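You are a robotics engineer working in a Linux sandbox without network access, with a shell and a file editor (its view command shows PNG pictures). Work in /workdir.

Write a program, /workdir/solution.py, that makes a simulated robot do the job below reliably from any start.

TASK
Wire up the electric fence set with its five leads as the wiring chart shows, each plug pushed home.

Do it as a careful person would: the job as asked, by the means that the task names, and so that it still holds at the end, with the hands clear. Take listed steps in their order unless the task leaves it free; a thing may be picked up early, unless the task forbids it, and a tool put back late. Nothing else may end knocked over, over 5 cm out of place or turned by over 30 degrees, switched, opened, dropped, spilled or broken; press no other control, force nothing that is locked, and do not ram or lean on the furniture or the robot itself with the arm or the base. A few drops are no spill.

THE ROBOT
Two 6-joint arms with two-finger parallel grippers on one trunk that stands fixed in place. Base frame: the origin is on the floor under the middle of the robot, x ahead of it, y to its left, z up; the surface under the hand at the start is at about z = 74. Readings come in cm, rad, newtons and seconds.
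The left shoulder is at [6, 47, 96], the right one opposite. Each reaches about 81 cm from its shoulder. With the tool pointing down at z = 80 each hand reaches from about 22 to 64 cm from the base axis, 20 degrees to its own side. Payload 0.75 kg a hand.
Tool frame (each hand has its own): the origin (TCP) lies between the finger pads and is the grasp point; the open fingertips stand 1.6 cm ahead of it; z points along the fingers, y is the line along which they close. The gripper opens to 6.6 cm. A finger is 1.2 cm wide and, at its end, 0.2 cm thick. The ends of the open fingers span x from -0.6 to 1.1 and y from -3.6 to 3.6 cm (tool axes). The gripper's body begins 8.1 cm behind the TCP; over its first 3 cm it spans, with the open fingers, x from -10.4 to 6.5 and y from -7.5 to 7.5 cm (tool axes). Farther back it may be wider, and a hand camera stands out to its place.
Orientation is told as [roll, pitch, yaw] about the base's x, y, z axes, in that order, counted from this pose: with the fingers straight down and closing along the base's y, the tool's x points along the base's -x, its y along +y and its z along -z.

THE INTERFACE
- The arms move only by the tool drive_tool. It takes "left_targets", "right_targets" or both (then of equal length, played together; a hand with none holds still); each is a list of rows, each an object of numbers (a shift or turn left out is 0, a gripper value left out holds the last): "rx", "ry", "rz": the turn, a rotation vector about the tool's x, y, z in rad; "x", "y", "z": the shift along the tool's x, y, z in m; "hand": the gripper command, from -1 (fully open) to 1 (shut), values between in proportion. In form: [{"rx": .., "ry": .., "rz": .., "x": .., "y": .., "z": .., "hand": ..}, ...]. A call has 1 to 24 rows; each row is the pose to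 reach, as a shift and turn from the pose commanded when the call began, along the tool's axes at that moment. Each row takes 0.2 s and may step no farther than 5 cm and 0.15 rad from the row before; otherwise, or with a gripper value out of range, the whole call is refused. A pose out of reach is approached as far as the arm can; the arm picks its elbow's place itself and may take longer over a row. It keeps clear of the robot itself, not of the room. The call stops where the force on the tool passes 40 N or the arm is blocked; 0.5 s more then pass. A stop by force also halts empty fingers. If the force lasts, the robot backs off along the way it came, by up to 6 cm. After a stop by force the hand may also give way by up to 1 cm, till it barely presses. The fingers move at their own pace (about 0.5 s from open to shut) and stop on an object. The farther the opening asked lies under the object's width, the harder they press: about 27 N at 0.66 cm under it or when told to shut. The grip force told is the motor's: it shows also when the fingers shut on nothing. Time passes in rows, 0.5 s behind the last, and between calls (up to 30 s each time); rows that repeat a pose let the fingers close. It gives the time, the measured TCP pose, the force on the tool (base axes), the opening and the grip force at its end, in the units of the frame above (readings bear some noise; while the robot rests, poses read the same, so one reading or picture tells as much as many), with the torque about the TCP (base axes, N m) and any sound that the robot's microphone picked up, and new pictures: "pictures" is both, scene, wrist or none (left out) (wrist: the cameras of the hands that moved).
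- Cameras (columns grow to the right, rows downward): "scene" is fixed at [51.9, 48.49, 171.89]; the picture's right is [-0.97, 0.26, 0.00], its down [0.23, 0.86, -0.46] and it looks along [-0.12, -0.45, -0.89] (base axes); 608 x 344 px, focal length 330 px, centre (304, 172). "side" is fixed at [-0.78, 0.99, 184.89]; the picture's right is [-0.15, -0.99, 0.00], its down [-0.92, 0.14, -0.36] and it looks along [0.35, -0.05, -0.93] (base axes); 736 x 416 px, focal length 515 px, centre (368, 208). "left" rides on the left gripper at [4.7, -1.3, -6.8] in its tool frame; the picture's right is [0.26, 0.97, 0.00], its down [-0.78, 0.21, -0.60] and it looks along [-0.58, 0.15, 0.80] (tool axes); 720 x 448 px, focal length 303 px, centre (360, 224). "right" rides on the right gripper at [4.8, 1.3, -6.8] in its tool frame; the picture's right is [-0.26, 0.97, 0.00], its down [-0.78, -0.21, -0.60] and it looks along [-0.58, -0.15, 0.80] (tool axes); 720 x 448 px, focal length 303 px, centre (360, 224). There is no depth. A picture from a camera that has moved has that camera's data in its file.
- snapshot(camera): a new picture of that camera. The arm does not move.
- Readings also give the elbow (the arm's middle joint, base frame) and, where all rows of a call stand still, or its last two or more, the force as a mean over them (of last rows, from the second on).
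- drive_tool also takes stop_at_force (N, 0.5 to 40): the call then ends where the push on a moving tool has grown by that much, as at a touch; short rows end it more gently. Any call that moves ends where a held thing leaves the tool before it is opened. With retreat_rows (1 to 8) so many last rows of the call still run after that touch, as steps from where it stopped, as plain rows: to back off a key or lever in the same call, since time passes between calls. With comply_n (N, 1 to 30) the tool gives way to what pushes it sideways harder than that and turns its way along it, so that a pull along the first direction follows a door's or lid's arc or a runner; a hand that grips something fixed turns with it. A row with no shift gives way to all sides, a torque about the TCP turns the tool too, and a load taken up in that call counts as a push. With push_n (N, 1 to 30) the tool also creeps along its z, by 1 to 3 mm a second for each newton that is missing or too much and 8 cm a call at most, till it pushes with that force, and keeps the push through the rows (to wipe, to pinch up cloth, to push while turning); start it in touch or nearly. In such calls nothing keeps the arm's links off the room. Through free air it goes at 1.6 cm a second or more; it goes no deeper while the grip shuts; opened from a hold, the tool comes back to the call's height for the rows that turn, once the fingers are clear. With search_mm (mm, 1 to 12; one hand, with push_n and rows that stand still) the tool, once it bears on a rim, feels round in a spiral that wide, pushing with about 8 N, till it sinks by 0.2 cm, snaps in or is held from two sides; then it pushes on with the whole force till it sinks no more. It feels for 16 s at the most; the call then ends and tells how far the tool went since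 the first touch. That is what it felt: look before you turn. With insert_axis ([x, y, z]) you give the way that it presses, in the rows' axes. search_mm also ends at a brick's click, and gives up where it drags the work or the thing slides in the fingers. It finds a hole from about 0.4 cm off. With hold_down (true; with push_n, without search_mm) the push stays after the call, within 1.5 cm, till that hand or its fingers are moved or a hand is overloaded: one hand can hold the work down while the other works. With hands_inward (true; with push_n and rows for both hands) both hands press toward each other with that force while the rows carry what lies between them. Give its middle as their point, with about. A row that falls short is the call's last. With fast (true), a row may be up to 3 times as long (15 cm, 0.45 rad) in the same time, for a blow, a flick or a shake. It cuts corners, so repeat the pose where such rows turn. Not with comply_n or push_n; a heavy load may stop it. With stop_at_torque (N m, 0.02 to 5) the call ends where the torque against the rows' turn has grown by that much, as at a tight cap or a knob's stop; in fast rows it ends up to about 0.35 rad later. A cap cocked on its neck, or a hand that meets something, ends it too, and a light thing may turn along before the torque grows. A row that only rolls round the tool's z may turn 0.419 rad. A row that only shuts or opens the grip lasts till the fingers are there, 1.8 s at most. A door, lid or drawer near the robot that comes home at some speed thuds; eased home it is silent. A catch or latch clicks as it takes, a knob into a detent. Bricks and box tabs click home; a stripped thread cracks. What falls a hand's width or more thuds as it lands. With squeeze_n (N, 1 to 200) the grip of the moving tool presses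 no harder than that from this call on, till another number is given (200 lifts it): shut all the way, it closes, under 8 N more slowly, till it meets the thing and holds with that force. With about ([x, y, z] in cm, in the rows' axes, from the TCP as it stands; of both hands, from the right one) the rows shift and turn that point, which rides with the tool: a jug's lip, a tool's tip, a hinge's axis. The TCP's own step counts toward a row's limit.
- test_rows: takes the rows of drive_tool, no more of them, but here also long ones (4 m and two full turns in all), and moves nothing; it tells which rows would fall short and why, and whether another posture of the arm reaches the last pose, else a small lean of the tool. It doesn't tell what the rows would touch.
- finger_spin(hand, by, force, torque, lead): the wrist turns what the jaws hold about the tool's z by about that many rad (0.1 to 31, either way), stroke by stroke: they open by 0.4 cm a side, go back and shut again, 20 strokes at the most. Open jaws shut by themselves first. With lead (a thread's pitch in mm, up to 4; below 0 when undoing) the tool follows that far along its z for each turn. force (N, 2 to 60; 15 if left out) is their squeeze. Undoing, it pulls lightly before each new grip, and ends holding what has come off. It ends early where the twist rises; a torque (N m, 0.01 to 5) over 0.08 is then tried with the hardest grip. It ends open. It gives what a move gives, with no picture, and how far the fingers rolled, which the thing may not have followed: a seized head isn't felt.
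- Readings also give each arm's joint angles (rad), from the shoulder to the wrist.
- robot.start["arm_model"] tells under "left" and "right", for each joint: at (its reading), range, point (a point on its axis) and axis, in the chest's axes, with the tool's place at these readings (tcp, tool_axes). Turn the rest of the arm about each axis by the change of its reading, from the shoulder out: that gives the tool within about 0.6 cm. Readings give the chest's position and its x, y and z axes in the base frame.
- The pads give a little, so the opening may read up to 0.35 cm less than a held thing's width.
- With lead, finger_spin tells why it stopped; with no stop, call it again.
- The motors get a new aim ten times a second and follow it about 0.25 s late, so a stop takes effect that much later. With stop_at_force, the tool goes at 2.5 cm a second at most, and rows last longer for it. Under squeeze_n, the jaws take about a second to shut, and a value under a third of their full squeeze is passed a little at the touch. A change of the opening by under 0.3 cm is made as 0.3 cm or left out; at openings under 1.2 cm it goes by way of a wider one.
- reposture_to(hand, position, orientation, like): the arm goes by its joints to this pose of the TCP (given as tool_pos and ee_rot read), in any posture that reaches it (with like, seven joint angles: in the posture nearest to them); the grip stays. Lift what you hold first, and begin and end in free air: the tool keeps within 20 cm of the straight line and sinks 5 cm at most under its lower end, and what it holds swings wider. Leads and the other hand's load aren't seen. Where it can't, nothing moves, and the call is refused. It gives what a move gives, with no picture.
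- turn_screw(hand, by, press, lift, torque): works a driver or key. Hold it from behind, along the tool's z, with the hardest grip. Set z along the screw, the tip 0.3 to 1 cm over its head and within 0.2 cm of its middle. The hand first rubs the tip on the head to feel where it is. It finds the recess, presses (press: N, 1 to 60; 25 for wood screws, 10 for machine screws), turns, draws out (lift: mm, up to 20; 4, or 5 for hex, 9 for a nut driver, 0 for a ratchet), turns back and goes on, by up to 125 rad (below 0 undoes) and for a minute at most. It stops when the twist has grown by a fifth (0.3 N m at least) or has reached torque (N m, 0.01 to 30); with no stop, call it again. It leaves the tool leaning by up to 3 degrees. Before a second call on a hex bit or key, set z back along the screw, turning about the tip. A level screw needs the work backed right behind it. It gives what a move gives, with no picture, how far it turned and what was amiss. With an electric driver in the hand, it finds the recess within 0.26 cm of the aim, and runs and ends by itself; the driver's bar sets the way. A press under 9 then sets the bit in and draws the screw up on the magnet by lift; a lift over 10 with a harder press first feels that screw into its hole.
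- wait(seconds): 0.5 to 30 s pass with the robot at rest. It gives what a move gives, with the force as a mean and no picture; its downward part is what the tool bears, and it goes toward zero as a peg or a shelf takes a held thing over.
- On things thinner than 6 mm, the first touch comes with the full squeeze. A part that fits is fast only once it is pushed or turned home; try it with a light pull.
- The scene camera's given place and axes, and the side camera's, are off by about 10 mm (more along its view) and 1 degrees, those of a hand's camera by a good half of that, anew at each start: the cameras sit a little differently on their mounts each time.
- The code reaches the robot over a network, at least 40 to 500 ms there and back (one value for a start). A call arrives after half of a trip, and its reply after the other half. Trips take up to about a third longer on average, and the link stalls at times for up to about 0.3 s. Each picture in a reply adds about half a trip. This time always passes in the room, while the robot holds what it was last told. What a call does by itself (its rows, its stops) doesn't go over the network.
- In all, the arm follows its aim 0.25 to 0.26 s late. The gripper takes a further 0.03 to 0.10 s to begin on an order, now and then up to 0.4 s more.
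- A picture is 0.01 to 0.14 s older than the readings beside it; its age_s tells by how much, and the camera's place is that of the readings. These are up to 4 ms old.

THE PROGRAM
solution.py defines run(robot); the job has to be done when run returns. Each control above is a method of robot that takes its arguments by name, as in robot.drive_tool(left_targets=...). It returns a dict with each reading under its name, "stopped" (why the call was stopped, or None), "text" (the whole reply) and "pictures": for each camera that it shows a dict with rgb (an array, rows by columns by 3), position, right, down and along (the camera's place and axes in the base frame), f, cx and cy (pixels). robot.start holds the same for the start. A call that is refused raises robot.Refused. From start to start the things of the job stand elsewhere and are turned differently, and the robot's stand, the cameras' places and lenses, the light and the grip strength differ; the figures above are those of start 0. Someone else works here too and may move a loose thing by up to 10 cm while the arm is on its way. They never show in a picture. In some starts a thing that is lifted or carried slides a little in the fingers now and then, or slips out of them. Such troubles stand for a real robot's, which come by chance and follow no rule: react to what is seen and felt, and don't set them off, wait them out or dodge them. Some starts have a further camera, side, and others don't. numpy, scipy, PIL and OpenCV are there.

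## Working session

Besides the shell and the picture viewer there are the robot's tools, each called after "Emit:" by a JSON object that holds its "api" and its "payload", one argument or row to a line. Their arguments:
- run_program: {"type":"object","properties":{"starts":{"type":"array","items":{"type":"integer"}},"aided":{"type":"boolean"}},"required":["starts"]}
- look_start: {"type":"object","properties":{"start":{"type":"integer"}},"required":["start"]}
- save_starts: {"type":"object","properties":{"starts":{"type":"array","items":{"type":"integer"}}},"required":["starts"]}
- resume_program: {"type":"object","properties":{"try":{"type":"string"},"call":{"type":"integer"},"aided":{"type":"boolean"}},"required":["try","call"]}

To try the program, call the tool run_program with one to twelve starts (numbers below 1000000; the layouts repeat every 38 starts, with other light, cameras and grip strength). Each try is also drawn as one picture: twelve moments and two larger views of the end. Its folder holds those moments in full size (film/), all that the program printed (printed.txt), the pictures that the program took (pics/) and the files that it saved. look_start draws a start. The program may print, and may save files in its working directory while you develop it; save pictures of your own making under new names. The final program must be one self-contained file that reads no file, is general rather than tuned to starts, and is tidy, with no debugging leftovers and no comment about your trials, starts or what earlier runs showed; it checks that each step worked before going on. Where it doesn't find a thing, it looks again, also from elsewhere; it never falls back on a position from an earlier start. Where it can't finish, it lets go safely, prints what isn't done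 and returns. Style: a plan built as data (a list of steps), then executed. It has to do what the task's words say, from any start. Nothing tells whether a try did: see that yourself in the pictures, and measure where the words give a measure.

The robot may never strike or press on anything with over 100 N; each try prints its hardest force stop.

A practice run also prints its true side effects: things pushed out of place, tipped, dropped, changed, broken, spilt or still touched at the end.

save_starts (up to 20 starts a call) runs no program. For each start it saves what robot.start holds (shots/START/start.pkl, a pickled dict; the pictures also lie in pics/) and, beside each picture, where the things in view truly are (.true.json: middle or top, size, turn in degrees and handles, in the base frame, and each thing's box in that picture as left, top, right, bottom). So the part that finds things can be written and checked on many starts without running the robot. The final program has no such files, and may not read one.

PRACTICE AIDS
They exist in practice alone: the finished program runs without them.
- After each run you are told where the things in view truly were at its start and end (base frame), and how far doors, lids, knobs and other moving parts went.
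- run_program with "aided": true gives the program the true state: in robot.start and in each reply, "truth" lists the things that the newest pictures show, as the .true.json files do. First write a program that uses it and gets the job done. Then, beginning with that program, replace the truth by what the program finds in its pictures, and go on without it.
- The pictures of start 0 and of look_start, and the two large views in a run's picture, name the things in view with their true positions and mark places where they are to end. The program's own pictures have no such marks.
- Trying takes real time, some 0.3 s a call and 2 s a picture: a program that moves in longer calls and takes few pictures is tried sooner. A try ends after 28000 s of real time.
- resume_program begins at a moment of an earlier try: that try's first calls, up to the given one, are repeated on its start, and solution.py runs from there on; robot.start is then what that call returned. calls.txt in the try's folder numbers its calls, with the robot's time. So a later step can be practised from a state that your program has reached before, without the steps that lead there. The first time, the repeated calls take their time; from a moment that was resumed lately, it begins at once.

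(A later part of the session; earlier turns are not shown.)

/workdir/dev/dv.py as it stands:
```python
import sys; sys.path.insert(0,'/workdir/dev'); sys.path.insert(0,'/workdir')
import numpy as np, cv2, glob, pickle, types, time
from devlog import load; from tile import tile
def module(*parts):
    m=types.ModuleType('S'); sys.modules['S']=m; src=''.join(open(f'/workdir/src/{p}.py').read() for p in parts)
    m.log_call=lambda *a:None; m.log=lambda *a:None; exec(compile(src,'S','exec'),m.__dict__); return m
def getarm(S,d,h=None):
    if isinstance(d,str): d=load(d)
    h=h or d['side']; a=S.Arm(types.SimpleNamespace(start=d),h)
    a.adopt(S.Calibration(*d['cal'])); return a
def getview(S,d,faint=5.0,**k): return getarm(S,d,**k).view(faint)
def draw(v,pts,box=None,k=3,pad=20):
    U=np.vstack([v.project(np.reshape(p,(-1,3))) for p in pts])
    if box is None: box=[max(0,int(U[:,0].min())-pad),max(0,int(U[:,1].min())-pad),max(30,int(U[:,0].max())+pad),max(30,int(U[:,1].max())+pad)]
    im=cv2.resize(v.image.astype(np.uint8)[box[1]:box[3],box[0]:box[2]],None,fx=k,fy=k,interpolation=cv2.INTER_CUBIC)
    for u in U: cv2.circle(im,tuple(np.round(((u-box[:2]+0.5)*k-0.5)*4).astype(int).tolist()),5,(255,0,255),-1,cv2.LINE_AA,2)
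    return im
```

```bash
cd /workdir; cat src/p3.py src/p4.py
```

```text
# ------------------------------------------------------------------------------------- one arm

FULL_OPENING = 6.6
TOUCH = 9.5  # the upward force in N that tells a touch from the joints' friction


class Trouble(Exception):
    """A step did not work; the message says what was seen or felt."""


class Arm:
    """An arm with its camera. Poses are true ones: the readings, corrected by what was seen."""

    def __init__(self, robot, side):
        self.robot, self.side = robot, side
        self.snaps = 0  # how many snaps were heard during this arm's moves
        self.calibration = Calibration(np.zeros(6), None, None)
        self.read(robot.start)
        self.aim = self.joints  # the commanded posture
        picture = robot.start["pictures"][side]
        axes = Rotation.from_matrix([picture[way] for way in ("right", "down", "along")]).inv()
        self.calibration.camera = (np.array(picture["position"]) - self.place) @ self.axes
        self.calibration.camera_axes = self.axes.T @ axes.as_matrix()

    def read(self, reply):
        self.reply = reply
        self.opening = reply[self.side + "_gripper_width"]
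        self.force = np.array(reply[self.side + "_wrist_force"], float)
        # The tool's pose is told more finely than the joints are.
        joints = np.delete(np.array(reply[self.side + "_joint angles"], float), 2)
        place, axes, _ = forward(self.side, joints)
        turn = Rotation.from_euler("xyz", reply[self.side + "_ee_rot"]).as_matrix()
        self.readings = joints + self.joint_step(joints, reply[self.side + "_tool_pos"] - place,
                                                 rotation_vector(turn @ FINGERS_DOWN @ axes.T))
        self.joints = self.readings + self.calibration.offsets
        self.place, self.axes, _ = forward(self.side, self.joints)

    def adopt(self, calibration):
        self.aim = self.aim + calibration.offsets - self.calibration.offsets
        self.calibration = calibration
        self.read(self.reply)

    @property
    def holds_plug(self):
        return 1.0 < self.opening < 1.5 and self.reply[self.side + "_finger_force"] > 5

    def locate(self, point):
        """Where a point of the tool is."""
        return self.place + self.axes @ point

    def posture(self, place, axes):
        return inverse(self.side, np.asarray(place, float), axes)

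    def leeway(self, joints):
        """How far the joints are from their nearest limit; negative for an impossible posture."""
        joints = joints - self.calibration.offsets
        return np.nan_to_num(np.minimum(joints - JOINT_LOW, JOINT_HIGH - joints).min(-1), nan=-1.0)

    def joint_step(self, joints, shift, turn, point=np.zeros(3)):
        """The small change of posture that shifts a tool point and turns the tool as asked."""
        weight = np.array([50, 50, 50, 250, 250, 250])
        slope = weight[:, None] * jacobian(self.side, joints, point)
        return np.linalg.solve(slope.T @ slope + 400 * np.eye(6),
                               slope.T @ (weight * np.r_[shift, turn]))

    def send(self, postures, opening=None, picture=False, **options):
        """Commands postures, one a row. Tells whether all of them were carried out."""
        postures = [self.aim, *postures]
        shifts, turns = strides(self.side, postures)
        parts = 1 + np.maximum(shifts / 4.6, turns / 0.14).astype(int)
        postures = np.vstack([np.linspace(start, end, count + 1)[1:]
                              for start, end, count in zip(postures, postures[1:], parts)])
        for first in range(0, len(postures), 24):
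            chunk = postures[first:first + 24]
            origin, frame, _ = forward(self.side, self.aim - self.calibration.offsets)
            places, axes, _ = forward(self.side, chunk - self.calibration.offsets)
            moves = np.hstack([(places - origin) @ frame / 100, rotation_vector(frame.T @ axes)])
            rows = [dict(zip(("x", "y", "z", "rx", "ry", "rz"), move)) for move in moves.tolist()]
            if opening is not None:
                rows = [dict(row, hand=1 - 2 * opening / FULL_OPENING) for row in rows]
            wanted = "wrist" if picture and first + 24 >= len(postures) else "none"
            try:
                self.read(self.robot.drive_tool(**{self.side + "_targets": rows}, pictures=wanted,
                                                **options))
            except self.robot.Refused as refusal:
                raise Trouble(f"the {self.side} arm refused a move: {refusal}") from refusal
            self.snaps += "snap" in self.reply["text"].partition("heard:")[2]
            self.aim = chunk[-1]
            log_call(self, len(rows), options)  #D
            if self.reply["stopped"] or "out of reach" in self.reply["text"]:
                self.aim = self.joints
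                return False
        return True

    def follow(self, path, pace=3.0, settle=0, **options):
        """Goes along a fine path of postures, leading each joint by its play.

        pace is the largest step of a row. What a joint lags beyond its play at the end is the
        arm's sag, and is left out of the next move.
        """
        start, lead, rows = self.joints, self.aim - self.joints, []
        (shifts, turns), steps = strides(self.side, path), abs(np.diff(path, axis=0))
        size = np.max([shifts / pace, turns / 0.11, steps.max(1) / 0.16], 0)
        along = np.r_[0, np.cumsum(size + 1e-9)]
        marks = np.linspace(0, along[-1], int(along[-1]) + 2)
        knots = np.array([np.interp(marks, along, joint) for joint in np.transpose(path)]).T
        for before, knot in zip(knots, knots[1:]):
            lead = np.where(abs(knot - before) > 7e-4, np.sign(knot - before) * JOINT_PLAY, lead)
            rows.append(knot + lead)
        if not self.send(rows + rows[-1:] * settle, **options):
            return False
        moved = self.joints - start
        lag = np.where(abs(moved) > 0.004, np.sign(moved), self.aim - self.joints)
        lag = np.clip(lag, -JOINT_PLAY, JOINT_PLAY)
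        self.aim = self.joints + np.where(steps.sum(0) > 0.03, lead, lag)
        return True

    def line(self, place, axes=None, start=None):
        """Postures along a straight, evenly turning way of the tool."""
        joints = self.joints if start is None else start
        origin, frame, _ = forward(self.side, joints)
        turn = np.zeros(3) if axes is None else rotation_vector(axes @ frame.T)
        count = 2 + int(norm(place - origin) / 0.7 + norm(turn) / 0.04)
        path = [joints]
        for share in np.linspace(0, 1, count + 1)[1:]:
            here, now, _ = forward(self.side, path[-1])
            shift = origin + share * (place - origin) - here
            rest = rotation_vector(rotation(share * turn) @ frame @ now.T)
            path.append(path[-1] + self.joint_step(path[-1], shift, rest))

    def move(self, place, axes=None, within=np.inf, **options):
        """Goes straight to a pose, and makes up for it if it ends farther off than within."""
        for _ in range(3):
            if not self.follow(self.line(place, axes), **options):
                return False
            if norm(self.place - place) < within:
                break
        return True

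    def nudge(self, point, shift, **options):
        """One small step of a tool point, with hardly any turn."""
        step = self.joint_step(self.joints, shift, np.zeros(3), point)
        return self.follow([self.joints, self.joints + step], **options)

    def grip(self, opening, rows=3, **options):
        """Sets the fingers; a stop by force halts them, so the order may have to be repeated."""
        return any(self.send([self.aim] * rows, opening, **options) for _ in range(3))

    def lead_for(self, force, point=np.zeros(3)):
        """How far the command has to lead the joints for a point of the tool to give a force."""
        return force @ jacobian(self.side, self.joints, point)[:3] / 100 / JOINT_STIFFNESS

    def relax(self):
        """Takes the command back till the arm presses on nothing."""
        self.send([self.joints])
        for _ in range(2):
            if self.force[2] > 7:
                self.send([self.joints + self.lead_for((self.force[2] - 4) * Z_AXIS)] * 2)
                self.aim = self.joints

    def push_down(self, point, line, axes, enough):
        """Pushes a point of the tool down the plumb line through a place, till enough() says so.

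        The tool is kept at the given axes. Where it sticks, the push grows and rocks a little.
        """
        newtons, trim, stuck = 0, np.zeros(6), False
        for step in range(40):
            here = self.locate(point)
            fix = self.joint_step(self.joints, (line - here) * [1, 1, 0],
                                  rotation_vector(axes @ self.axes.T), point)
            down = self.joint_step(self.joints, -Z_AXIS, np.zeros(3), point)
            if not stuck:
                trim += 0.3 * fix
            elif newtons > 4:
                trim += 0.3 * self.lead_for(self.force * [1, 1, 0], point)
            goal = (self.joints + fix + trim + JOINT_PLAY * np.clip(down / 0.01, -1, 1)
                    + (0.1 if stuck else 0.25) * down + self.lead_for(-newtons * Z_AXIS, point))
            rock = self.lead_for(5 * heading(step * np.pi / 3), point)
            rows = np.outer((1, 1, 0, -1, -1, 0, 0) if newtons else (0, 0), rock) + goal
            done = self.send(rows)
            log("     push", newtons, "off", (self.locate(point) - line) * 10, "rot", np.degrees(rotation_vector(axes @ self.axes.T)))  #D
            if not done or enough() or newtons >= 30:
                break
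            stuck = (here - self.locate(point))[2] < 0.08
            newtons += 2 * stuck

    def feel_down(self):
        """Feels round for a hole under what the hand holds."""
        self.send([self.aim] * 3, push_n=9, search_mm=3, insert_axis=(-self.axes[2]).tolist())
        self.aim = self.joints
        self.relax()

    def view(self, faint=5.0):
        """What the hand camera sees now."""
        if self.side not in self.reply.get("pictures", {}):
            self.send([self.aim], picture=True)
        return View(self.reply["pictures"][self.side], self, faint)


# ------------------------------------------------------------------------------------- planning

PICK_OPENING, SNUG_OPENING, LOOK_OPENING = 2.8, 1.9, 1.3
GRIP_POINT = np.array([FINGER_MIDDLE, 0, 1.15])  # where a plug's axis is to cross the fingers
GRIP_BACK = 1.4  # how far behind the plug's front it is to cross them
CAMERA, SIGHT = np.array([4.7, 0, -6.8]), np.array([-0.28, 0, 0.96])  # a free line of sight
OUTWARD = {"left": 1, "right": -1}
BLOCKED = 1000.0  # the cost of what cannot be done

GRIPPER = np.vstack([
    grid((-3, 3), np.linspace(-7.5, 7.5, 7), (-8.1, -10)),   # rails
    grid((-10.9, -8.6, -6.3), (-2.2, 0, 2.2), (-9.4, -13)),  # motor
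    grid((4.7, 6.6), (-3.3, 0, 3.3), (-6, -8)),              # camera
    grid((-2.6, 2.6), (-3.8, 3.8), (-4.4,)),                 # roots of the fingers
    grid((-3, 3), (-3, 3), (-14, -18, -23)),                 # wrist
])
FINGERTIPS = grid((-0.1, 0.75), (-1.7, 1.7), (FINGER_END,))
FINGERS = np.vstack([finger_corners(PICK_OPENING, side, range(7)) for side in (-1, 1)])

# Limits for a hold from which a plug can be seen and pushed home: the angle between fingers and
# plug in degrees; how far behind its front it crosses them, and at which z; the x of its tip.
GOOD_HOLD = ((42, 65), (0.85, 1.9), (0, 1.5), (0, 4.4))
FAIR_HOLD = ((40, 69), (0.75, 2.0), (0, 1.67), (0, 4.6))
BARE_HOLD = ((34, 73), (0, 2.45), (0, 1.8), (0, 4.85))


@dataclass
class Grasp:
    """A way to take a plug: the angle from the fingers to the pin and the roll round the pin.

    Both may be arrays, for many grasps at once.
    """
    angle: float
    roll: float = 0.0
    cost: float = 0.0

    def down(self, plug):
        """The way across the plug along which the fingers go over it."""
        level = unit(np.cross(plug.axis, Z_AXIS) + 1e-9 * X_AXIS)
        roll = np.asarray(self.roll)[..., None]
        return np.cos(roll) * np.cross(plug.axis, level) - np.sin(roll) * level

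    def pose(self, plug):
        """The tool's place and axes: the plug deep in the fingers, but these above its floor."""
        angle, down = np.asarray(self.angle)[..., None], self.down(plug)
        x = np.sin(angle) * plug.axis - np.cos(angle) * down
        z = np.cos(angle) * plug.axis + np.sin(angle) * down
        axes = np.stack([x, np.cross(z, x), z], -1)
        place = plug.at(-GRIP_BACK) - axes @ GRIP_POINT
        lowest = place[..., 2:] + (axes[..., 2, :] @ FINGERTIPS.T).min(-1, keepdims=True)
        lift = np.maximum(0, plug.floor + 0.03 - lowest) / np.maximum(-down[..., 2:], 0.2)
        return place - lift * down, axes

    def hover(self, plug):
        place, axes = self.pose(plug)
        return place - 3.5 * axes[..., 2] + 1.5 * Z_AXIS, axes

    def held(self, plug):
        """The plug in the tool's frame."""
        place, axes = self.pose(plug)
        return Plug((plug.front - place) @ axes, plug.axis @ axes)


LEVELLING = Grasp(np.radians(51))
USUAL_HOLD = Grasp(np.radians(55)).held(Plug(np.zeros(3), X_AXIS))


def grip_back(held):
    """How far behind its front a held plug crosses the fingers."""
    return (held.front[0] - FINGER_MIDDLE) / held.axis[0]


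def hold_is(limits, held):
    angle, back = np.degrees(np.arctan2(held.axis[0], held.axis[2])), grip_back(held)
    measures = angle, back, held.at(-back)[2], held.tip[0]
    return held.merit > 0.35 and all(low < it < high for it, (low, high) in zip(measures, limits))


def upright_axes(arm, held):
    """The tool's axes, near the present ones, at which the held plug points straight down."""
    return turn_onto(arm.axes @ held.axis, -Z_AXIS) @ arm.axes


def box_distance(points, boxes):
    """The least distance of a set of points from some boxes; negative inside one."""
    out = np.maximum(boxes[:, 0] - points[..., None, :], points[..., None, :] - boxes[:, 1])
    return (norm(np.maximum(out, 0)) + np.minimum(out.max(-1), 0)).min((-1, -2), initial=np.inf)


class Room:
    """What the arms must keep clear of, and ways around it."""

    def __init__(self, board=NOMINAL_BOARD):
        self.sockets = dict(zip(SOCKET_NAMES, socket_row(board)))
        self.low, self.high = socket_row(board).min(0), socket_row(board).max(0)
        self.taken = set()  # the sockets with a plug in them

    def obstacles(self):
        far, low, high = 500, self.low, self.high
        boxes = [((-far, -far, 0), (far, far, TABLE)),
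                 ((-far, -far, 0), (17.3, far, 85)),           # the robot's stand
                 ((high[0] + 8, -far, 0), (far, far, 102)),    # chart and solar panel
                 (low - [5.2, 5, 9], high + [5.2, 5, -5]),     # the board
                 (low - [3.7, 3.2, 9], high + [3.7, 3.2, 0])]  # the boxes
        boxes += [(self.sockets[name] - 0.8, self.sockets[name] + [0.8, 0.8, 5])
                  for name in self.taken]
        return np.array(boxes, float)

    def distance(self, points, skip_table=False):
        return box_distance(points, self.obstacles()[int(skip_table):])

    def snag(self, arm, joints, margin=0.0):
        """How far the gripper reaches in where the arching cord of a finished lead may hook it."""
        ends = np.reshape([[self.sockets[name] for name in lead.sockets] for lead in WIRING_CHART
                           if self.taken.issuperset(lead.sockets)], (-1, 2, 3))
        arches = np.stack([ends.min(1) - 1, ends.max(1) + [30, 1, 15]], 1)
        place, axes, _ = forward(arm.side, np.nan_to_num(joints))
        points = place[..., None, :] + GRIPPER @ np.swapaxes(axes, -1, -2)
        return np.maximum(0, margin - box_distance(points, arches))

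    def clearance(self, arm, joints, extra=None):
        place, axes, elbow = forward(arm.side, joints)
        shape = GRIPPER if extra is None else np.vstack([GRIPPER, extra])
        points = place[..., None, :] + shape @ np.swapaxes(axes, -1, -2)
        wrist = place - HAND * axes[..., 2]
        forearm = np.stack([wrist + share * (elbow - wrist) for share in (0, 0.3, 0.6)], -2)
        return np.minimum(self.distance(points), self.distance(forearm) - 3.5)

    def posture_cost(self, arm, joints):
        """High near the joints' limits, a stretched arm and obstacles."""
        room, joints = arm.leeway(joints), np.nan_to_num(joints)
        clearance, elbow = self.clearance(arm, joints), joints[..., 2]
        cost = (8 * np.maximum(0, 0.3 - room) + 6 * np.maximum(0, 0.8 - elbow)
                + 2 * np.maximum(0, 2 - clearance))
        return np.where((room > 0.06) & (clearance > 0.6) & (elbow > 0.33), cost, BLOCKED)

    def viewpoint(self, arm, target, distance, plane=None):
        """A posture that shows a place from above, or from well outside a plane through it."""
        tilts = np.radians(grid(range(-50, 51, 10), range(-30, 41, 10), (0,)))
        axes = rotation(tilts) @ facing(-15 * OUTWARD[arm.side], 4)
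        sights = axes @ SIGHT
        places = target - distance * sights - axes @ CAMERA
        postures = arm.posture(places, axes)
        rays = target - np.linspace(3, distance, 12)[:, None] * sights[:, None]
        costs = self.posture_cost(arm, postures) + 2 * self.snag(arm, postures, 2) + 2 * norm(tilts)
        costs += 5 * (self.distance(rays, skip_table=True) < 0)
        costs += BLOCKED * ((places[:, 0] < 24) | (places[:, 2] < TABLE + 9))
        if plane is not None:
            costs += 12 * np.maximum(0, 0.6 - abs(sights @ plane))
        return postures[costs.argmin()], costs.min()

    def upright(self, arm, held, tip):
        """Postures that hold a plug upright with its tip at a place, and their costs."""
        yaws = np.arange(-42, 43, 7)
        axes = facing(0, -55)
        axes = about(2, np.radians(yaws)) @ turn_onto(axes @ held.axis, -Z_AXIS) @ axes
        postures = arm.posture(tip - axes @ held.tip, axes)
        return postures, self.posture_cost(arm, postures) + (yaws / 28) ** 2

    def insertions(self, arm, held, socket):
        """Postures for the first look at a socket, and the costs of plugging in from them."""
        postures, costs = self.upright(arm, held, socket + [-5.5, 0, 2.5])
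        seated, last_costs = self.upright(arm, held, socket - [0, 0, 1.5])
        wrist_flips = wrist_turn(postures, seated) > 2
        return postures, np.maximum(costs, last_costs) + BLOCKED * wrist_flips

    def onward_cost(self, arm, postures, socket):
        """The cost of plugging in what is held in each of these postures."""
        ends, costs = self.insertions(arm, USUAL_HOLD, socket)
        return (costs + 0.25 * wrist_turn(postures[:, None], ends)).min(1)

    def grasp(self, arm, plug, socket=None):
        """The best grasp of a plug: for plugging it into socket or, with none, for moving it."""
        angles = (55, 60) if socket is not None else (80, 90, 70, 60, 100, 110, 120)
        rolls = np.r_[0, np.outer((5, 10, 15, 22, 30, 45, 60, 80, 100), (1, -1)).ravel()]
        angle, roll = np.radians(grid(angles, rolls)).T
        grasps = Grasp(angle, roll)
        place, axes = grasps.pose(plug)
        postures = np.array([arm.posture(place, axes), arm.posture(*grasps.hover(plug))])
        costs = self.posture_cost(arm, postures).max(0) + 2 * abs(angle - angle[0]) + abs(roll)
        costs += BLOCKED * (wrist_turn(*postures) > 1.5) + self.snag(arm, postures).max(0)
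        shallow = norm(place + axes @ GRIP_POINT - plug.at(-GRIP_BACK))
        costs += 12 * np.maximum(0, shallow - 0.12) + BLOCKED * (shallow > 0.5)
        fingers = place[:, None] + FINGERS @ np.swapaxes(axes, 1, 2)
        costs += 5 * np.maximum(0, 0.6 - self.distance(fingers, skip_table=True))
        if socket is not None:
            costs += self.onward_cost(arm, postures[0], socket)
        best = costs.argmin()
        return Grasp(angle[best], roll[best], costs[best])

    def way(self, arm, goal, held=None, tether=None):
        """A clear path to a posture: straight there if that is free, otherwise higher up.

        tether is the place at which the held plug's cord is fast, and the cord's length.
        """
        extra = FINGERTIPS if held is None else np.vstack([FINGERTIPS, held.tip, held.rear])
        ends = np.array([arm.joints, goal])
        needed = min(2.0, self.clearance(arm, ends, extra).min() - 0.25)
        places, options = forward(arm.side, ends)[0], []
        for height in (0, 82, 86, 90, 95, 102):
            first, last = (arm.line(np.r_[place[:2], max(place[2], height)], start=joints)
                           for place, joints in zip(places, ends))
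            path = np.vstack([first, swing(arm.side, first[-1], last[-1]), last[::-1]])
            room = arm.leeway(path).min() - min(0.03, arm.leeway(ends).min() - 0.01)
            slack = min(self.clearance(arm, path, extra).min() - needed, 20 * room)
            if tether is not None:
                place, axes, _ = forward(arm.side, path)
                span = norm(place + axes @ held.rear - tether[0])
                slack = min(slack, max(tether[1], span[0], span[-1]) + 0.3 - span.max())
            snag = self.snag(arm, path, 1).max() - self.snag(arm, ends, 1).max()
            if slack >= 0 and snag < 0.5:
                return path
            options.append((min(slack, 0), -snag, path))
        slack, _, path = max(options, key=lambda option: option[:2])
        if slack + needed < min(0.3, needed):
            raise Trouble("no clear way for the arm")
        return path
```

```bash
cd /workdir; sed -n 1,290p src/p5.py
```

```text
# -------------------------------------------------------------------------------------- the job

CERTAIN = 0.45  # the merit from which a sighting counts as a plug
DETOUR = 1.0    # the cost of turning a plug in the fingers before it is taken to its socket
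ENTERED = 0.9   # how deep a pin slides into its hole at the least before it has to be pushed
# The looks at a socket, the second closer: how far off it may be, and the standpoints of the
# pin's tip to try (before it, beside it, above it).
LOOKS_AT_SOCKET = [((0.4, 0.4, 0.3), ((5, 2.6, 1.2), (7, 3, 1), (5, -2.2, 1.2), (3.5, 2.6, 1.8))),
                   ((0.15, 0.15, 0.15), ((2.4, 1.6, 0.7), (3.8, 2, 0.7), (2.6, -1.4, 0.7)))]
FIRM_PUSH, HARDEST_PUSH = 23, 31  # N, as the arm reads them
HOME_GAP = 0.17  # the widest gap that may seem to be left under a plug that is home


class Job:
    def __init__(self, robot):
        self.arms = {side: Arm(robot, side) for side in OUTWARD}
        self.room = Room()
        self.loose = {lead: [] for lead in WIRING_CHART}  # where the loose plugs were last seen
        self.exposure = dict.fromkeys(WIRING_CHART, 0.15)  # less for a cord under another
        self.tried = collections.Counter()  # how often an arm has set out for a socket

    def open_sockets(self, lead):
        return [name for name in lead.sockets if name not in self.room.taken]

    def anchor(self, lead):
        """Where the cord leaves the lead's seated plug, if there is one."""
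        return next((Plug(self.room.sockets[name], -Z_AXIS).rear for name in lead.sockets
                     if name in self.room.taken), None)

    def chord(self, lead):
        """Points on the straight line between the lead's loose plugs."""
        plugs = self.loose[lead]
        return np.linspace(plugs[0].tip, plugs[-1].tip, 30) if plugs else np.zeros((0, 3))

    # moving

    @staticmethod
    def check(arm, done):
        if not done:
            raise Trouble(f"the {arm.side} arm stopped: {arm.reply['stopped'] or 'out of reach'}")

    def travel(self, arm, goal, **options):
        if arm.leeway(goal) < 0:
            raise Trouble(f"the {arm.side} arm does not reach there")
        self.check(arm, arm.follow(self.room.way(arm, goal), 3.5, **options))

    def carry(self, arm, lead, held, goal):
        anchor = self.anchor(lead)
        tether = None if anchor is None else (anchor, lead.cord)
        self.check(arm, arm.follow(self.room.way(arm, goal, held, tether), 2.0))

    def park(self, side):
        arm = self.arms[side]
        goal = arm.posture([34, 50 * OUTWARD[side], 104], FINGERS_DOWN)
        if abs(goal - arm.joints).max() > 0.15:
            self.travel(arm, goal)

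    def take_arm(self, side):
        """One arm works at a time, the other waits at its own end of the table."""
        self.park("left" if side == "right" else "right")
        return self.arms[side]

    def look_at(self, arm, target, distance=38, plane=None, opening=LOOK_OPENING):
        goal, cost = self.room.viewpoint(arm, target, distance, plane)
        if cost >= BLOCKED:
            raise Trouble(f"the {arm.side} arm has no place to look from")
        self.travel(arm, goal)
        arm.grip(opening, picture=True)
        return arm.view()

    def sink(self, arm, place, axes, way):
        """Goes the last bit to a pose along a way, or till a touch. Gives the way that is left."""
        self.check(arm, arm.move(place - 0.6 * way, axes, pace=0.6))
        for _ in range(12):
            miss = place - arm.place
            left = miss @ way
            if left < 0.05 or arm.force[2] > TOUCH:
                break
            step = min(left, 0.2) * way + 0.5 * (miss - left * way)
            self.check(arm, arm.nudge(np.zeros(3), step))
        log("   sunk, miss", (arm.place - place) @ axes, "up %.2f" % ((place - arm.place) @ way), "Fz", arm.force[2])  #D
        arm.relax()
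        return (place - arm.place) @ way

    # finding things

    def calibrate(self, arm, y):
        """Finds where the hand's camera sits on its mount."""
        for x in (30, 34, 27):
            wide = self.look_at(arm, np.array([x, y, TABLE]), opening=FULL_OPENING)
            arm.grip(LOOK_OPENING, 4, picture=True)
            shift, support = find_camera_mount([wide, arm.view()])
            log("mount", arm.side, shift, "%.2f" % support)  #D
            if support > 0.45:
                arm.adopt(replace(arm.calibration, camera=arm.calibration.camera + shift))
                return
        raise Trouble(f"the {arm.side} camera does not show the fingertips")

    def survey(self):
        """Finds the board, the errors of each arm's readings, and the loose plugs."""
        views = []
        for side, y, near in (("right", -30, (6, 7)), ("left", 16, (3, 2))):
            arm = self.take_arm(side) if side == "left" else self.arms[side]
            self.calibrate(arm, y)
            views.append(arm.view())
            showing = 0
            for x, aside in ((40, 0), (49, 0), (58, 0), (53, 10), (45, -10), (56, -8)):
                if showing < 2:
                    views.append(self.look_at(arm, np.array([x, y + aside, TABLE])))
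                    showing += bool(identify_sockets(views[-1]))
            if not showing:
                raise Trouble(f"the {side} camera finds no sockets")
            self.room = Room(fit_board(views)[0])
            for k, distance, plane in zip(near, (17, 24), (None, X_AXIS)):
                views.append(self.look_at(arm, self.room.sockets[SOCKET_NAMES[k]], distance, plane))
        board, calibrations = fit_board(views)
        log("board", board, [(v.arm.side[0], list(identify_sockets(v))) for v in views])  #D
        self.room = Room(board)
        for arm, calibration in calibrations.items():
            arm.adopt(calibration)
        for lead in WIRING_CHART:
            plugs = distinct(plug for view in views for plug in self.plugs_in(view, lead, (0,)))[:2]
            self.loose[lead] = plugs
            if len(plugs) == 2:
                shows = cord_shows(views, lead.colour, plugs[0].at(-4.5), plugs[1].at(-4.5))
                self.exposure[lead] = np.clip(shows, 0.15 if lead.colour == "black" else 0, 0.3)
            log("loose", lead.colour, [(p.middle, round(p.merit, 2)) for p in self.loose[lead]], "exposure %.2f" % self.exposure[lead])  #D

    def plugs_in(self, view, lead, dips, ground=TABLE, least=CERTAIN):
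        """The lead's loose plugs on the table before and beside the board, or on the boxes."""
        def in_sight(place):
            return self.room.distance(np.linspace(place, view.place, 60), skip_table=True) > -1.2

        low, high = self.room.low[:2] - (4.5, 4), self.room.high[:2] + (4.5, 4)
        if ground == TABLE:
            low, high = np.array([TABLE_EDGE, low[1] - 26]), high + (2.5, 26)
        finder, anchor = PlugFinder(view, lead.colour, low, high, ground), self.anchor(lead)
        return [plug for plug in finder.find(dips, in_sight) if plug.merit > least
                and (anchor is None or 5 < norm(plug.middle - anchor) < lead.cord + 7)]

    def find_loose(self, lead):
        """Looks for the lead's loose plugs: where they should be first, then all around."""
        wanted = len(self.open_sockets(lead))
        x, y, _ = np.mean([self.room.sockets[name] for name in lead.sockets], 0)
        known = [plug.middle for plug in self.loose[lead]]
        spots = [np.mean(known, 0)] + known if wanted == len(known) == 2 else []
        expected = len(spots)
        spots += [np.array([x - back, y + aside, TABLE])
                  for aside in (0, 14, -14, 30, -30) for back in (13, 24, 5)]
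        spots += [self.room.sockets[name] + [back, 0, 0]
                  for name in self.open_sockets(lead) for back in (0, 6)]
        arm, found = self.take_arm("left" if y > 0 else "right"), []
        for count, spot in enumerate(spots):
            ground = ground_under(spot)
            if len(found) >= (wanted if ground == TABLE else 1):
                break
            distance = 38 if ground == TABLE else 27
            if self.room.viewpoint(arm, spot, distance)[1] < BLOCKED:
                view = self.look_at(arm, spot, distance)
                dips = (0,) if count < expected else DIPS
                found = distinct(found + self.plugs_in(view, lead, dips, ground))
        log("found", lead.colour, [(p.middle, p.axis, round(p.merit, 2)) for p in found], "expected", known); log_truth(arm, lead.colour)  #D
        if not found:
            raise Trouble(f"no loose {lead.colour} plug is in sight")
        self.loose[lead] = found[:wanted]
        return found[:wanted]

    def size_up(self, arm, lead, plug):
        """The plug's slant. It takes a second view, from the side."""
        last = plug.seen_from
        for _ in range(3):
            view = self.look_at(arm, plug.middle, 22, replace(plug, seen_from=last).plane)
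            last, ground = view.place, ground_under(plug.middle)
            near = [seen for seen in self.plugs_in(view, lead, DIPS, ground, least=0.3)
                    if norm(seen.middle - plug.middle) < 12]
            if not near:
                continue
            seen, before = near[0], plug
            planes = np.array([before.plane, seen.plane])
            axis = unit(np.linalg.solve(planes.T @ planes + 0.01 * np.eye(3), seen.axis))
            log("   size up", seen.middle, seen.axis, "->", axis, "planes %.2f" % abs(planes[0] @ planes[1]))  #D
            plug = seen
            if abs((seen.middle - before.middle) @ before.plane) < 2 and axis[2] < 0.55:
                middle = seen.raised(rise_at(np.arcsin(-axis[2])) - rise_at(seen.dip)).middle
                start = Plug(middle + axis * BODY_LENGTH / 2, axis)
                seen = fit_plug(view, start, seen.plane, (0.4, 0.15, 0.6, 0.01, 0.005), 1).settled()
                log("   sized", seen.middle, seen.axis, "%.2f" % seen.merit); log_truth(arm, lead.colour)  #D
                return seen
        raise Trouble(f"no two views of the {lead.colour} plug agree")

    @staticmethod
    def refind(arm, lead, plug, within):
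        """The plug as the camera shows it from just above."""
        middle = plug.middle[:2]
        finder = PlugFinder(arm.view(), lead.colour, middle - within, middle + within, plug.floor)
        starts = [seen.raised(plug.middle[2] - seen.middle[2]).dipped(plug.dip)
                  for seen in finder.find((plug.dip,))[:1]]
        fits = [finder.fit(start, (0.4, 0.3, 0.3, 0.1, 0.02), 0.7) for start in starts + [plug]]
        seen = max(fits, key=lambda fit: fit.merit * (1 + 0.1 * fit.axis @ plug.axis)).settled()
        log("   refind", seen.middle, seen.axis, "moved", seen.middle - plug.middle, "%.2f" % seen.merit, len(starts))  #D
        if seen.merit < 0.3:
            raise Trouble(f"the {lead.colour} plug is no longer where it lay")
        return seen

    @staticmethod
    def see_held(arm, held, above=0.0):
        """The held plug in the tool's frame, as the camera shows what is above a height."""
        view, place, axes = arm.view(), arm.place, arm.axes
        guess = Plug(place + axes @ held.front, axes @ held.axis)
        across = np.cross(axes[:, 1], guess.axis)
        along, seeds = (0.3, 2) if held.merit else (0.55, 3)
        seen = fit_plug(view, guess, across, (along, 0.3, 0.05, 0.15, 0.02), seeds, above)
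        if held.merit:
            unmoved = fit_plug(view, guess, across, (0.05, 0.05, 0.03, 0.02, 0.02), 0, above)
            log("     wide %.2f unmoved %.2f" % (seen.merit, unmoved.merit), (seen.tip - unmoved.tip) @ axes)  #D
            seen = unmoved if unmoved.merit > 0.9 * seen.merit else seen
        held = Plug((seen.front - place) @ axes, seen.axis @ axes, seen.merit)
        log("   held", held.front, "back %.2f depth %.2f angle %.1f skew %.1f" % (b := grip_back(held), held.at(-b)[2], np.degrees(np.arctan2(held.axis[0], held.axis[2])), np.degrees(held.axis[1])), "tip", held.tip, "%.2f" % held.merit)  #D
        return held

    # choosing

    def choose_grasp(self, arm, lead, plug, socket):
        """The best grasp, be it one for plugging in or one after which the plug is levelled."""
        direct, detour = self.room.grasp(arm, plug, socket), self.room.grasp(arm, plug)
        detour.cost += DETOUR
        if detour.cost < min(direct.cost, BLOCKED):
            detour.cost += self.choose_spot(arm, arm.posture(*detour.hover(plug)), lead, socket)[0]
        return min(direct, detour, key=lambda grasp: grasp.cost)

    def choose_plug(self, lead, plugs):
        """Which arm takes which of the loose plugs to which socket."""
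        options = []
        for side, plug, name in itertools.product(self.arms, plugs, self.open_sockets(lead)):
            socket = self.room.sockets[name]
            cost = self.choose_grasp(self.arms[side], lead, plug, socket).cost
            cost += 2 * self.tried[side, name]
            on_the_left = plug.middle[1] >= max(other.middle[1] for other in plugs)
            if len(plugs) == 2 and on_the_left != (name == lead.sockets[0]):
                cost += 5  # the cord would cross itself
            options.append((cost + 0.05 * norm(plug.middle - socket), side, plug, name))
        cost, side, plug, name = min(options, key=lambda option: option[0])
        if cost >= BLOCKED:
            raise Trouble(f"no arm gets at a {lead.colour} plug")
        self.tried[side, name] += 1
        return side, plug, name

    def choose_spot(self, arm, joints, lead, socket):
        """The cost and the place for levelling a plug on the table, on its way to the socket."""
        room, anchor, origin = self.room, self.anchor(lead), forward(arm.side, joints)[0]
        cords = [self.chord(other) for other in WIRING_CHART if other != lead]
        others = np.vstack([np.zeros(3), *cords])
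        shifts = grid(np.arange(socket[0] - 25, socket[0] - 7.5, 1.5),
                      origin[1] + np.arange(-15, 16, 3), (0,))
        options = []
        for turn in np.radians(range(0, 360, 20)):
            plug = Plug((TABLE + BODY_RADIUS) * Z_AXIS, heading(turn))
            low, high = (arm.posture(place + shifts, axes)
                         for place, axes in (LEVELLING.pose(plug), LEVELLING.hover(plug)))
            costs = np.maximum(room.posture_cost(arm, low), room.posture_cost(arm, high))
            costs += BLOCKED * (wrist_turn(low, high) > 1.5) + room.onward_cost(arm, low, socket)
            costs += 0.3 * wrist_turn(high, joints) + 0.08 * norm((shifts - origin)[:, :2])
            costs += room.snag(arm, low)
            points = shifts[:, None] + np.linspace(plug.at(-6), plug.tip, 5)
            costs += 1.5 * np.maximum(0, 2.5 - norm(points[:, :, None] - others).min((1, 2)))
            costs += 5 * np.maximum(0, 1.5 - room.distance(points + 0.1 * Z_AXIS, skip_table=True))
            if anchor is not None:
                reach = shifts + plug.rear - anchor
                outward = unit(reach) @ plug.axis
                costs += 1 - outward + 3 * np.maximum(0, -outward)  # a folded cord keeps a kink
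                costs += 3 * np.maximum(0, norm(reach) - lead.cord + 3)
            options.append((costs.min(), Plug(plug.front + shifts[costs.argmin()], plug.axis)))
        return min(options, key=lambda option: option[0])

    # handling a plug

    def approach(self, arm, lead, plug, socket):
        """Hovers over a plug till it has been seen from where its best grasp begins."""
        for _ in range(4):
            grasp = self.choose_grasp(arm, lead, plug, socket)
            log("grasp", np.degrees([grasp.angle, grasp.roll]), "cost %.1f" % grasp.cost)  #D
            if grasp.cost >= BLOCKED:
                raise Trouble(f"the {lead.colour} plug lies out of the gripper's way")
            goal = arm.posture(*grasp.hover(plug))
            self.travel(arm, goal, opening=PICK_OPENING, settle=1, picture=True)
            before, plug = plug, self.refind(arm, lead, plug, 6)
            if norm(plug.middle - before.middle) < 2 and plug.axis @ before.axis > 0.98:
                return plug, grasp
        raise Trouble(f"the views of the {lead.colour} plug disagree")
```

```bash
cd /workdir; sed -n 290,570p src/p5.py
```

```text
    def lift(self, arm, held):
        self.check(arm, arm.move(arm.place + 3.5 * Z_AXIS, within=1.0, pace=1.0))
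        return self.see_held(arm, held)

    def pick(self, arm, lead, plug, grasp):
        """Lines the fingers up with a plug and takes it. Gives it in the tool's frame."""
        for _ in range(3):
            place, axes = grasp.pose(plug)
            self.check(arm, arm.move(place - 1.8 * grasp.down(plug), axes, pace=1.5, settle=1,
                                     picture=True))
            before, plug = plug, self.refind(arm, lead, plug, 2)
            if plug.axis @ before.axis < 0.85:
                raise Trouble(f"the {lead.colour} plug has turned away")
            place, axes = grasp.pose(plug)
            off = norm(np.cross(place - arm.place, grasp.down(plug)))
            if off < 0.6 and axes[:, 1] @ arm.axes[:, 1] > 0.99:
                break
        down = grasp.down(plug)
        place = place + (0.15 if grasp.angle < np.radians(65) else -0.05) * down
        if self.sink(arm, place, axes, down) > 0.5:  # a finger is on something
            self.check(arm, arm.move(arm.place - 0.5 * down, pace=0.6))
            arm.grip(SNUG_OPENING)
            self.sink(arm, place, axes, down)
        arm.grip(0, 4)
        if not arm.holds_plug:
            arm.grip(PICK_OPENING)
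            raise Trouble(f"the fingers did not close on the {lead.colour} plug alone")
        return self.lift(arm, grasp.held(plug))

    def set_down(self, arm, lead, held, socket):
        """Draws the held plug onto the table; it turns in the eased fingers. Gives its place."""
        cost, spot = self.choose_spot(arm, arm.joints, lead, socket)
        if cost >= BLOCKED:
            raise Trouble(f"no room to set the {lead.colour} plug down")
        log("spot", spot.front, spot.axis, "cost %.1f" % cost)  #D
        place, axes = LEVELLING.pose(spot)
        self.carry(arm, lead, held, arm.posture(place + 3 * Z_AXIS - 2.5 * spot.axis, axes))
        arm.grip(0, 2, squeeze_n=7)
        self.check(arm, arm.move(place + 1.0 * Z_AXIS, axes, pace=0.7))
        self.sink(arm, place - 0.4 * Z_AXIS, axes, -Z_AXIS)
        return spot

    def level(self, arm, lead, held, socket):
        """Brings the held plug to a hold for plugging in, taking it anew on the table if needed."""
        if hold_is(GOOD_HOLD, held):
            return held
        spot = self.set_down(arm, lead, held, socket)
        held = self.see_held(arm, LEVELLING.held(spot))
        if not hold_is(FAIR_HOLD, held):
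            arm.grip(SNUG_OPENING)
            slide = np.clip(grip_back(held) - GRIP_BACK, -1.5, 1.5) * spot.axis
            self.sink(arm, arm.place + slide - 0.3 * Z_AXIS, LEVELLING.pose(spot)[1], -Z_AXIS)
            arm.grip(0, 4)
            held = self.see_held(arm, LEVELLING.held(spot))
        if not hold_is(FAIR_HOLD, held):
            arm.grip(PICK_OPENING)
            raise Trouble(f"the {lead.colour} plug does not sit well in the fingers")
        arm.grip(0, 4, squeeze_n=200)
        return self.lift(arm, held)

    def stand_upright(self, arm, lead, held, socket):
        """Stands the held plug upright and brings it in front of the socket."""
        goals, costs = self.room.insertions(arm, held, socket)
        costs = costs + 0.25 * wrist_turn(goals, arm.joints)
        if costs.min() >= BLOCKED:
            raise Trouble("the plug cannot be held upright over its socket")
        self.carry(arm, lead, held, goals[costs.argmin()])

    def bring_tip(self, arm, held, place, **options):
        axes = upright_axes(arm, held)
        self.check(arm, arm.move(place - axes @ held.tip, axes, pace=1.0, **options))

    def see_both(self, arm, held, hole, spread):
        """The held plug and the socket's hole in one picture; None for a hole that is unclear."""
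        held = self.see_held(arm, held)
        if not hold_is(BARE_HOLD, held):
            raise Trouble("the plug has shifted in the fingers")
        found, merit = find_ring(arm.view(faint=3.0), hole, spread)
        log("   ring", found, "moved", found - hole, "%.2f" % merit)  #D
        return held, found if merit > 0.42 and norm((found - hole) / spread) < 4.5 else None

    def find_hole(self, arm, held, socket):
        """Comes up to the socket in two looks. Gives the held plug and the hole."""
        ahead = unit(arm.axes[:, 2] * [1, 1, 0])
        aside = np.cross(ahead, Z_AXIS) * OUTWARD[arm.side]
        hole = socket
        for spread, standpoints in LOOKS_AT_SOCKET:
            for back, beside, up in standpoints:
                self.bring_tip(arm, held, hole - back * ahead + beside * aside + up * Z_AXIS,
                               within=0.45)
                held, seen = self.see_both(arm, held, hole, spread)
                if seen is not None:
                    hole = seen
                    break
        if hole is socket:
            raise Trouble("the socket does not show")
        return held, hole

    def lower(self, arm, held, hole):
        """Lowers the pin's tip on the hole, keeping it lined up, till it is in or held back."""
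        held_back = 0.0
        for _ in range(20):
            miss = hole - arm.locate(held.tip)
            depth, off = miss[2], norm(miss[:2])
            log("   miss", miss * 10, "held back %.2f" % held_back)  #D
            if depth > 0.25 or held_back > 0.4:
                break
            drop = 0.15 if off < 0.12 or not -0.35 < depth < 0.05 else 0.0
            height = arm.place[2]
            self.check(arm, arm.nudge(held.tip, 0.7 * miss * [1, 1, 0] - drop * Z_AXIS))
            if depth > -0.1:
                held_back = max(0, held_back + 0.8 * drop - (height - arm.place[2]))

    def enter(self, arm, held, hole):
        """Lines the pin up with the hole and slides it in. Gives the held plug and the hole."""
        def depth():
            return (hole - arm.locate(held.tip))[2]

        for _ in range(7):
            self.bring_tip(arm, held, hole + 0.6 * Z_AXIS, settle=1, picture=True)
            held, seen = self.see_both(arm, held, hole, (0.1, 0.1, 0.1))
            hole = hole if seen is None else seen
            off = norm((hole - arm.locate(held.tip))[:2])
            if off > 0.5 or arm.axes[2] @ held.axis > -np.cos(0.08):
                continue
            self.lower(arm, held, hole - 0.05 * unit(arm.axes[:, 2] * [1, 1, 0]))
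            log("   entry depth %.2f" % depth())  #D
            if depth() > 0.1:
                arm.push_down(held.middle, hole, upright_axes(arm, held),
                              lambda: arm.force[2] > TOUCH or depth() > ENTERED + 0.4)
                log("   light push depth %.2f" % depth())  #D
                arm.relax()
            if depth() < ENTERED and arm.holds_plug:
                arm.feel_down()
                log("   felt depth %.2f" % depth())  #D
            if not arm.holds_plug:
                return held, hole
            if depth() > ENTERED:
                held = self.see_held(arm, held, hole[2] + 0.2)
                if depth() > ENTERED - 0.2:
                    return held, hole
            arm.view()  #D
            self.check(arm, arm.move(arm.place + (depth() + 1) * Z_AXIS, within=0.6, pace=0.6))
            held = replace(held, merit=0)
        raise Trouble("the pin does not find the hole")

    def push_home(self, arm, held, hole, snaps):
        """Pushes the entered plug: till the count of snaps has grown and it bears firmly."""
        def enough():
            lowest = min(arm.locate(tip)[2] for tip in FINGERTIPS * [1, 0, 1])
            limit = FIRM_PUSH if arm.snaps > snaps else HARDEST_PUSH
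            return arm.force[2] > limit or norm(arm.force) > 35 or lowest < hole[2] + 0.12

        arm.push_down(held.middle, hole, upright_axes(arm, held), enough)
        log("   pushed", "front over hole", (arm.locate(held.front) - hole) * 10, "snap", arm.snaps > snaps, "fingers %.2f" % (min(arm.locate(tip)[2] for tip in FINGERTIPS * [1, 0, 1]) - hole[2]), "Fz", arm.force[2])  #D
        arm.relax()

    def let_go(self, arm):
        self.check(arm, arm.grip(2.6))
        self.check(arm, arm.move(arm.place - 1.5 * arm.axes[:, 2] + 0.6 * Z_AXIS, within=0.7,
                                 pace=0.7))

    def regrip(self, arm, front):
        """Takes hold of a plug that stands in its socket anew, a little higher up."""
        axes = upright_axes(arm, USUAL_HOLD)
        place = front + 0.3 * Z_AXIS - axes @ USUAL_HOLD.front
        self.check(arm, arm.move(place, axes, within=0.2, pace=0.5))
        arm.grip(0, 4)
        log("   regrip")  #D
        if not arm.holds_plug:
            raise Trouble("the plug does not stand in its socket")
        return Plug(USUAL_HOLD.at(0.3), USUAL_HOLD.axis)

    def seat(self, arm, held, hole, snaps):
        """Pushes the entered plug and lets go, till it is seen to stay home."""
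        for _ in range(5):
            if arm.holds_plug:
                self.push_home(arm, held, hole, snaps)
            self.let_go(arm)
            gap, support = seating_gap(arm.view(), hole)
            log("   gap %.2f support %.2f snap %d" % (gap, support, arm.snaps > snaps), "hole", hole); log_truth(arm, " ")  #D
            if gap < HOME_GAP and support > (0.3 if arm.snaps > snaps else 0.55):
                return
            held = self.regrip(arm, hole + gap * Z_AXIS)
        raise Trouble("the plug does not stay home")

    def put_down(self, arm, lead, socket):
        """Lays the held plug on the table: flat if there is a way to, otherwise as it is held."""
        arm.move(arm.place + 3.5 * Z_AXIS, within=1.0, pace=1.0)
        try:
            self.set_down(arm, lead, USUAL_HOLD, socket)
        except Trouble:
            log("   no flat set down:", sys.exc_info()[1])  #D
            arm.move(np.r_[min(arm.place[0], socket[0] - 12), arm.place[1:]], pace=1.5)
            arm.move(np.r_[arm.place[:2], TABLE + 2], pace=1.0, stop_at_force=8)

    def recover(self, arm, lead, socket):
        """Puts down what the hand holds, and draws back."""
        arm.relax()
        if arm.holds_plug:
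            self.put_down(arm, lead, socket)
        arm.grip(PICK_OPENING, squeeze_n=200)
        if arm.place[2] < 90:
            arm.move(arm.place + 3 * Z_AXIS - 6 * arm.axes[:, 2], within=1.5, pace=1.5)

    # the steps

    def plug_in(self, lead):
        """One try at getting one more plug of the lead home."""
        side, plug, name = self.choose_plug(lead, self.find_loose(lead))
        arm, socket = self.take_arm(side), self.room.sockets[name]
        log("plug in", lead.colour, name, side, plug.middle)  #D
        try:
            plug, grasp = self.approach(arm, lead, self.size_up(arm, lead, plug), socket)
            held = self.level(arm, lead, self.pick(arm, lead, plug, grasp), socket)
            self.stand_upright(arm, lead, held, socket)
            held, hole = self.find_hole(arm, held, socket)
            snaps = arm.snaps
            self.seat(arm, *self.enter(arm, held, hole), snaps)
        except Trouble:
            self.recover(arm, lead, socket)
            raise
        self.room.taken.add(name)
        self.loose[lead] = []
        print(f"The {lead.colour} plug in {name} is home.")
        arm.move(arm.place - 5 * arm.axes[:, 2], pace=1.5)

    def plan(self):
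        """The steps after the survey: the leads nearest to the board first, but one that lies
        under another only after that."""
        def nearness(lead):
            return np.mean([plug.front[0] for plug in self.loose[lead]] or [0])

        def under(lead, other):
            close = (norm(self.chord(lead)[:, None] - self.chord(other)) < 4).any()
            return close and self.exposure[lead] < self.exposure[other] - 0.1

        waiting, steps = list(WIRING_CHART), []
        while waiting:
            lead = max((lead for lead in waiting
                        if not any(under(lead, other) for other in waiting)), key=nearness)
            waiting.remove(lead)
            steps += [Step(f"plug in the {lead.colour} lead's {end} end", self.plug_in, (lead,))
                      for end in ("first", "second")]
        return steps


@dataclass
class Step:
    title: str
    action: callable
    arguments: tuple = ()

    def attempt(self, tries=3):
        for _ in range(tries):
            try:
                self.action(*self.arguments)
                return True
            except Trouble as trouble:
                print(f"Could not {self.title}: {trouble}.")
        return False


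def execute(plan, rounds=3):
    """Carries out the steps; one that keeps failing waits till the others are done."""
    for _ in range(rounds):
        plan = [step for step in plan if not step.attempt()]
    for step in plan:
        print("NOT DONE:", step.title)
    return not plan


def run(robot):
    job = Job(robot)
    if execute([Step("find the board and the leads", job.survey)]):
        execute(job.plan())
    execute([Step(f"draw the {side} hand clear", job.park, (side,)) for side in OUTWARD])
```

```bash
cd /workdir/dev; cat cr3.py; cat cr.py | head -70; cat sum.sh
```

```text
from cr import *
for run in sorted(r for g in sys.argv[1:] for r in glob.glob('../runs/'+g)):
    V,T=survey(run); L=open(run+'/log.txt').read().split('\n')
    board=np.array(re.findall(r'-?[\d.]+',[l for l in L if l.startswith('board')][0].split(']')[0]),float)
    job=S.Job.__new__(S.Job); job.room=S.Room(board); job.loose={}; job.exposure=dict.fromkeys(S.WIRING_CHART,0.15); t=time.time()
    for lead in S.WIRING_CHART:
        plugs=S.distinct(p for v in V for p in job.plugs_in(v,lead,(0,)))[:2]; job.loose[lead]=plugs
        if len(plugs)==2: job.exposure[lead]=np.clip(S.cord_shows(V,lead.colour,plugs[0].at(-4.5),plugs[1].at(-4.5)),0.15 if lead.colour=='black' else 0,0.3)
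    print(run[8:].ljust(12),' '.join('%s %d %.2f x%.0f'%(l.colour,len(job.loose[l]),job.exposure[l],np.mean([p.front[0] for p in job.loose[l]])) for l in [s.arguments[0] for s in job.plan()[::2]]),'%.0fs'%(time.time()-t),flush=True)
# survey views of crossing cords
from dv import *
import re,itertools
S=module('p1','p2','p3','p4','p5'); norm=S.norm
def survey(run):
    L=open(run+'/log.txt').read().split('\n'); pend=[]
    for l in L:
        m=re.match(r'  \[(\d+)\].*w=([\d.]+).*PIC',l)
        if m and float(m[2])<3: pend.append(int(m[1]))
        if l.startswith('board'): break
    cal={}
    for f in sorted(glob.glob(run+'/d/*.pkl'))[::-1]:
        d=pickle.load(open(f,'rb')); cal.setdefault(d['side'],d['cal'])
        if len(cal)==2: break
    V=[];T={}
    for n in pend:
        d=load(f'{run}/d/{n:04d}.pkl'); d['cal']=cal[d['side']]; V.append(getview(S,d))
        for col in ('yellow','blue','black','red','green'):
            P=np.array([t['centre'] for t in d.get('truth',[]) if t['name']==col+' jack plug'])
            if len(P)==2: T[col]=P
    return V,T
if __name__=='__main__':
  ims=[];lab=[]
  for run in sorted(r for g in sys.argv[1:] for r in glob.glob('../runs/'+g)):
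    V,T=survey(run)
    for a,b in itertools.combinations(T,2):
        A,B=(np.linspace(*T[c],60) for c in (a,b)); D=norm(A[:,None]-B); i,j=np.unravel_index(D.argmin(),D.shape)
        if D.min()<1.5:
            c=A[i]; best=min((v for v in V if v.plan_view(74.2,c[:2]-3,c[:2]+3,0.5)[2].all()),key=lambda v:norm(v.place-c),default=None)
            if best is None: print(run,a,b,'unseen'); continue
            col,_,seen=best.plan_view(74.2,c[:2]-7,c[:2]+7,0.05)
            ims.append(col[::-1,::-1].astype(np.uint8).copy()); lab.append(f'{run[8:11]}_{run[17:]} {a} {b} {D.min():.1f} d{norm(best.place-c):.0f}')
  tile(ims,5,labels=lab,scale=1)
#!/bin/bash
# short summary of a run's log
for d in "$@"; do echo "== $d  home: $(grep -c 'is home\.' $d/log.txt) $(grep -o '^  \[[0-9]*\] t=[0-9]*' $d/log.txt | tail -1)"; awk '/^  \[[0-9]+\]/{n=$1; if ($0 ~ /stopped|left the tool|thud/ && $0 !~ /it sank and bears/) print n, substr($0, index($0,"stopped"),110)} /^plug in/{w=$3" "$4" "$5} /^   gap/{if ($2>0.1||$4<0.45||$6==0) print n,w,$1,$2,$4,$6} /^Could not|^NOT|CRASH|Error/{print n, $0}' $d/log.txt | sed "s/Could not plug in the//" | cut -c1-140; done
```

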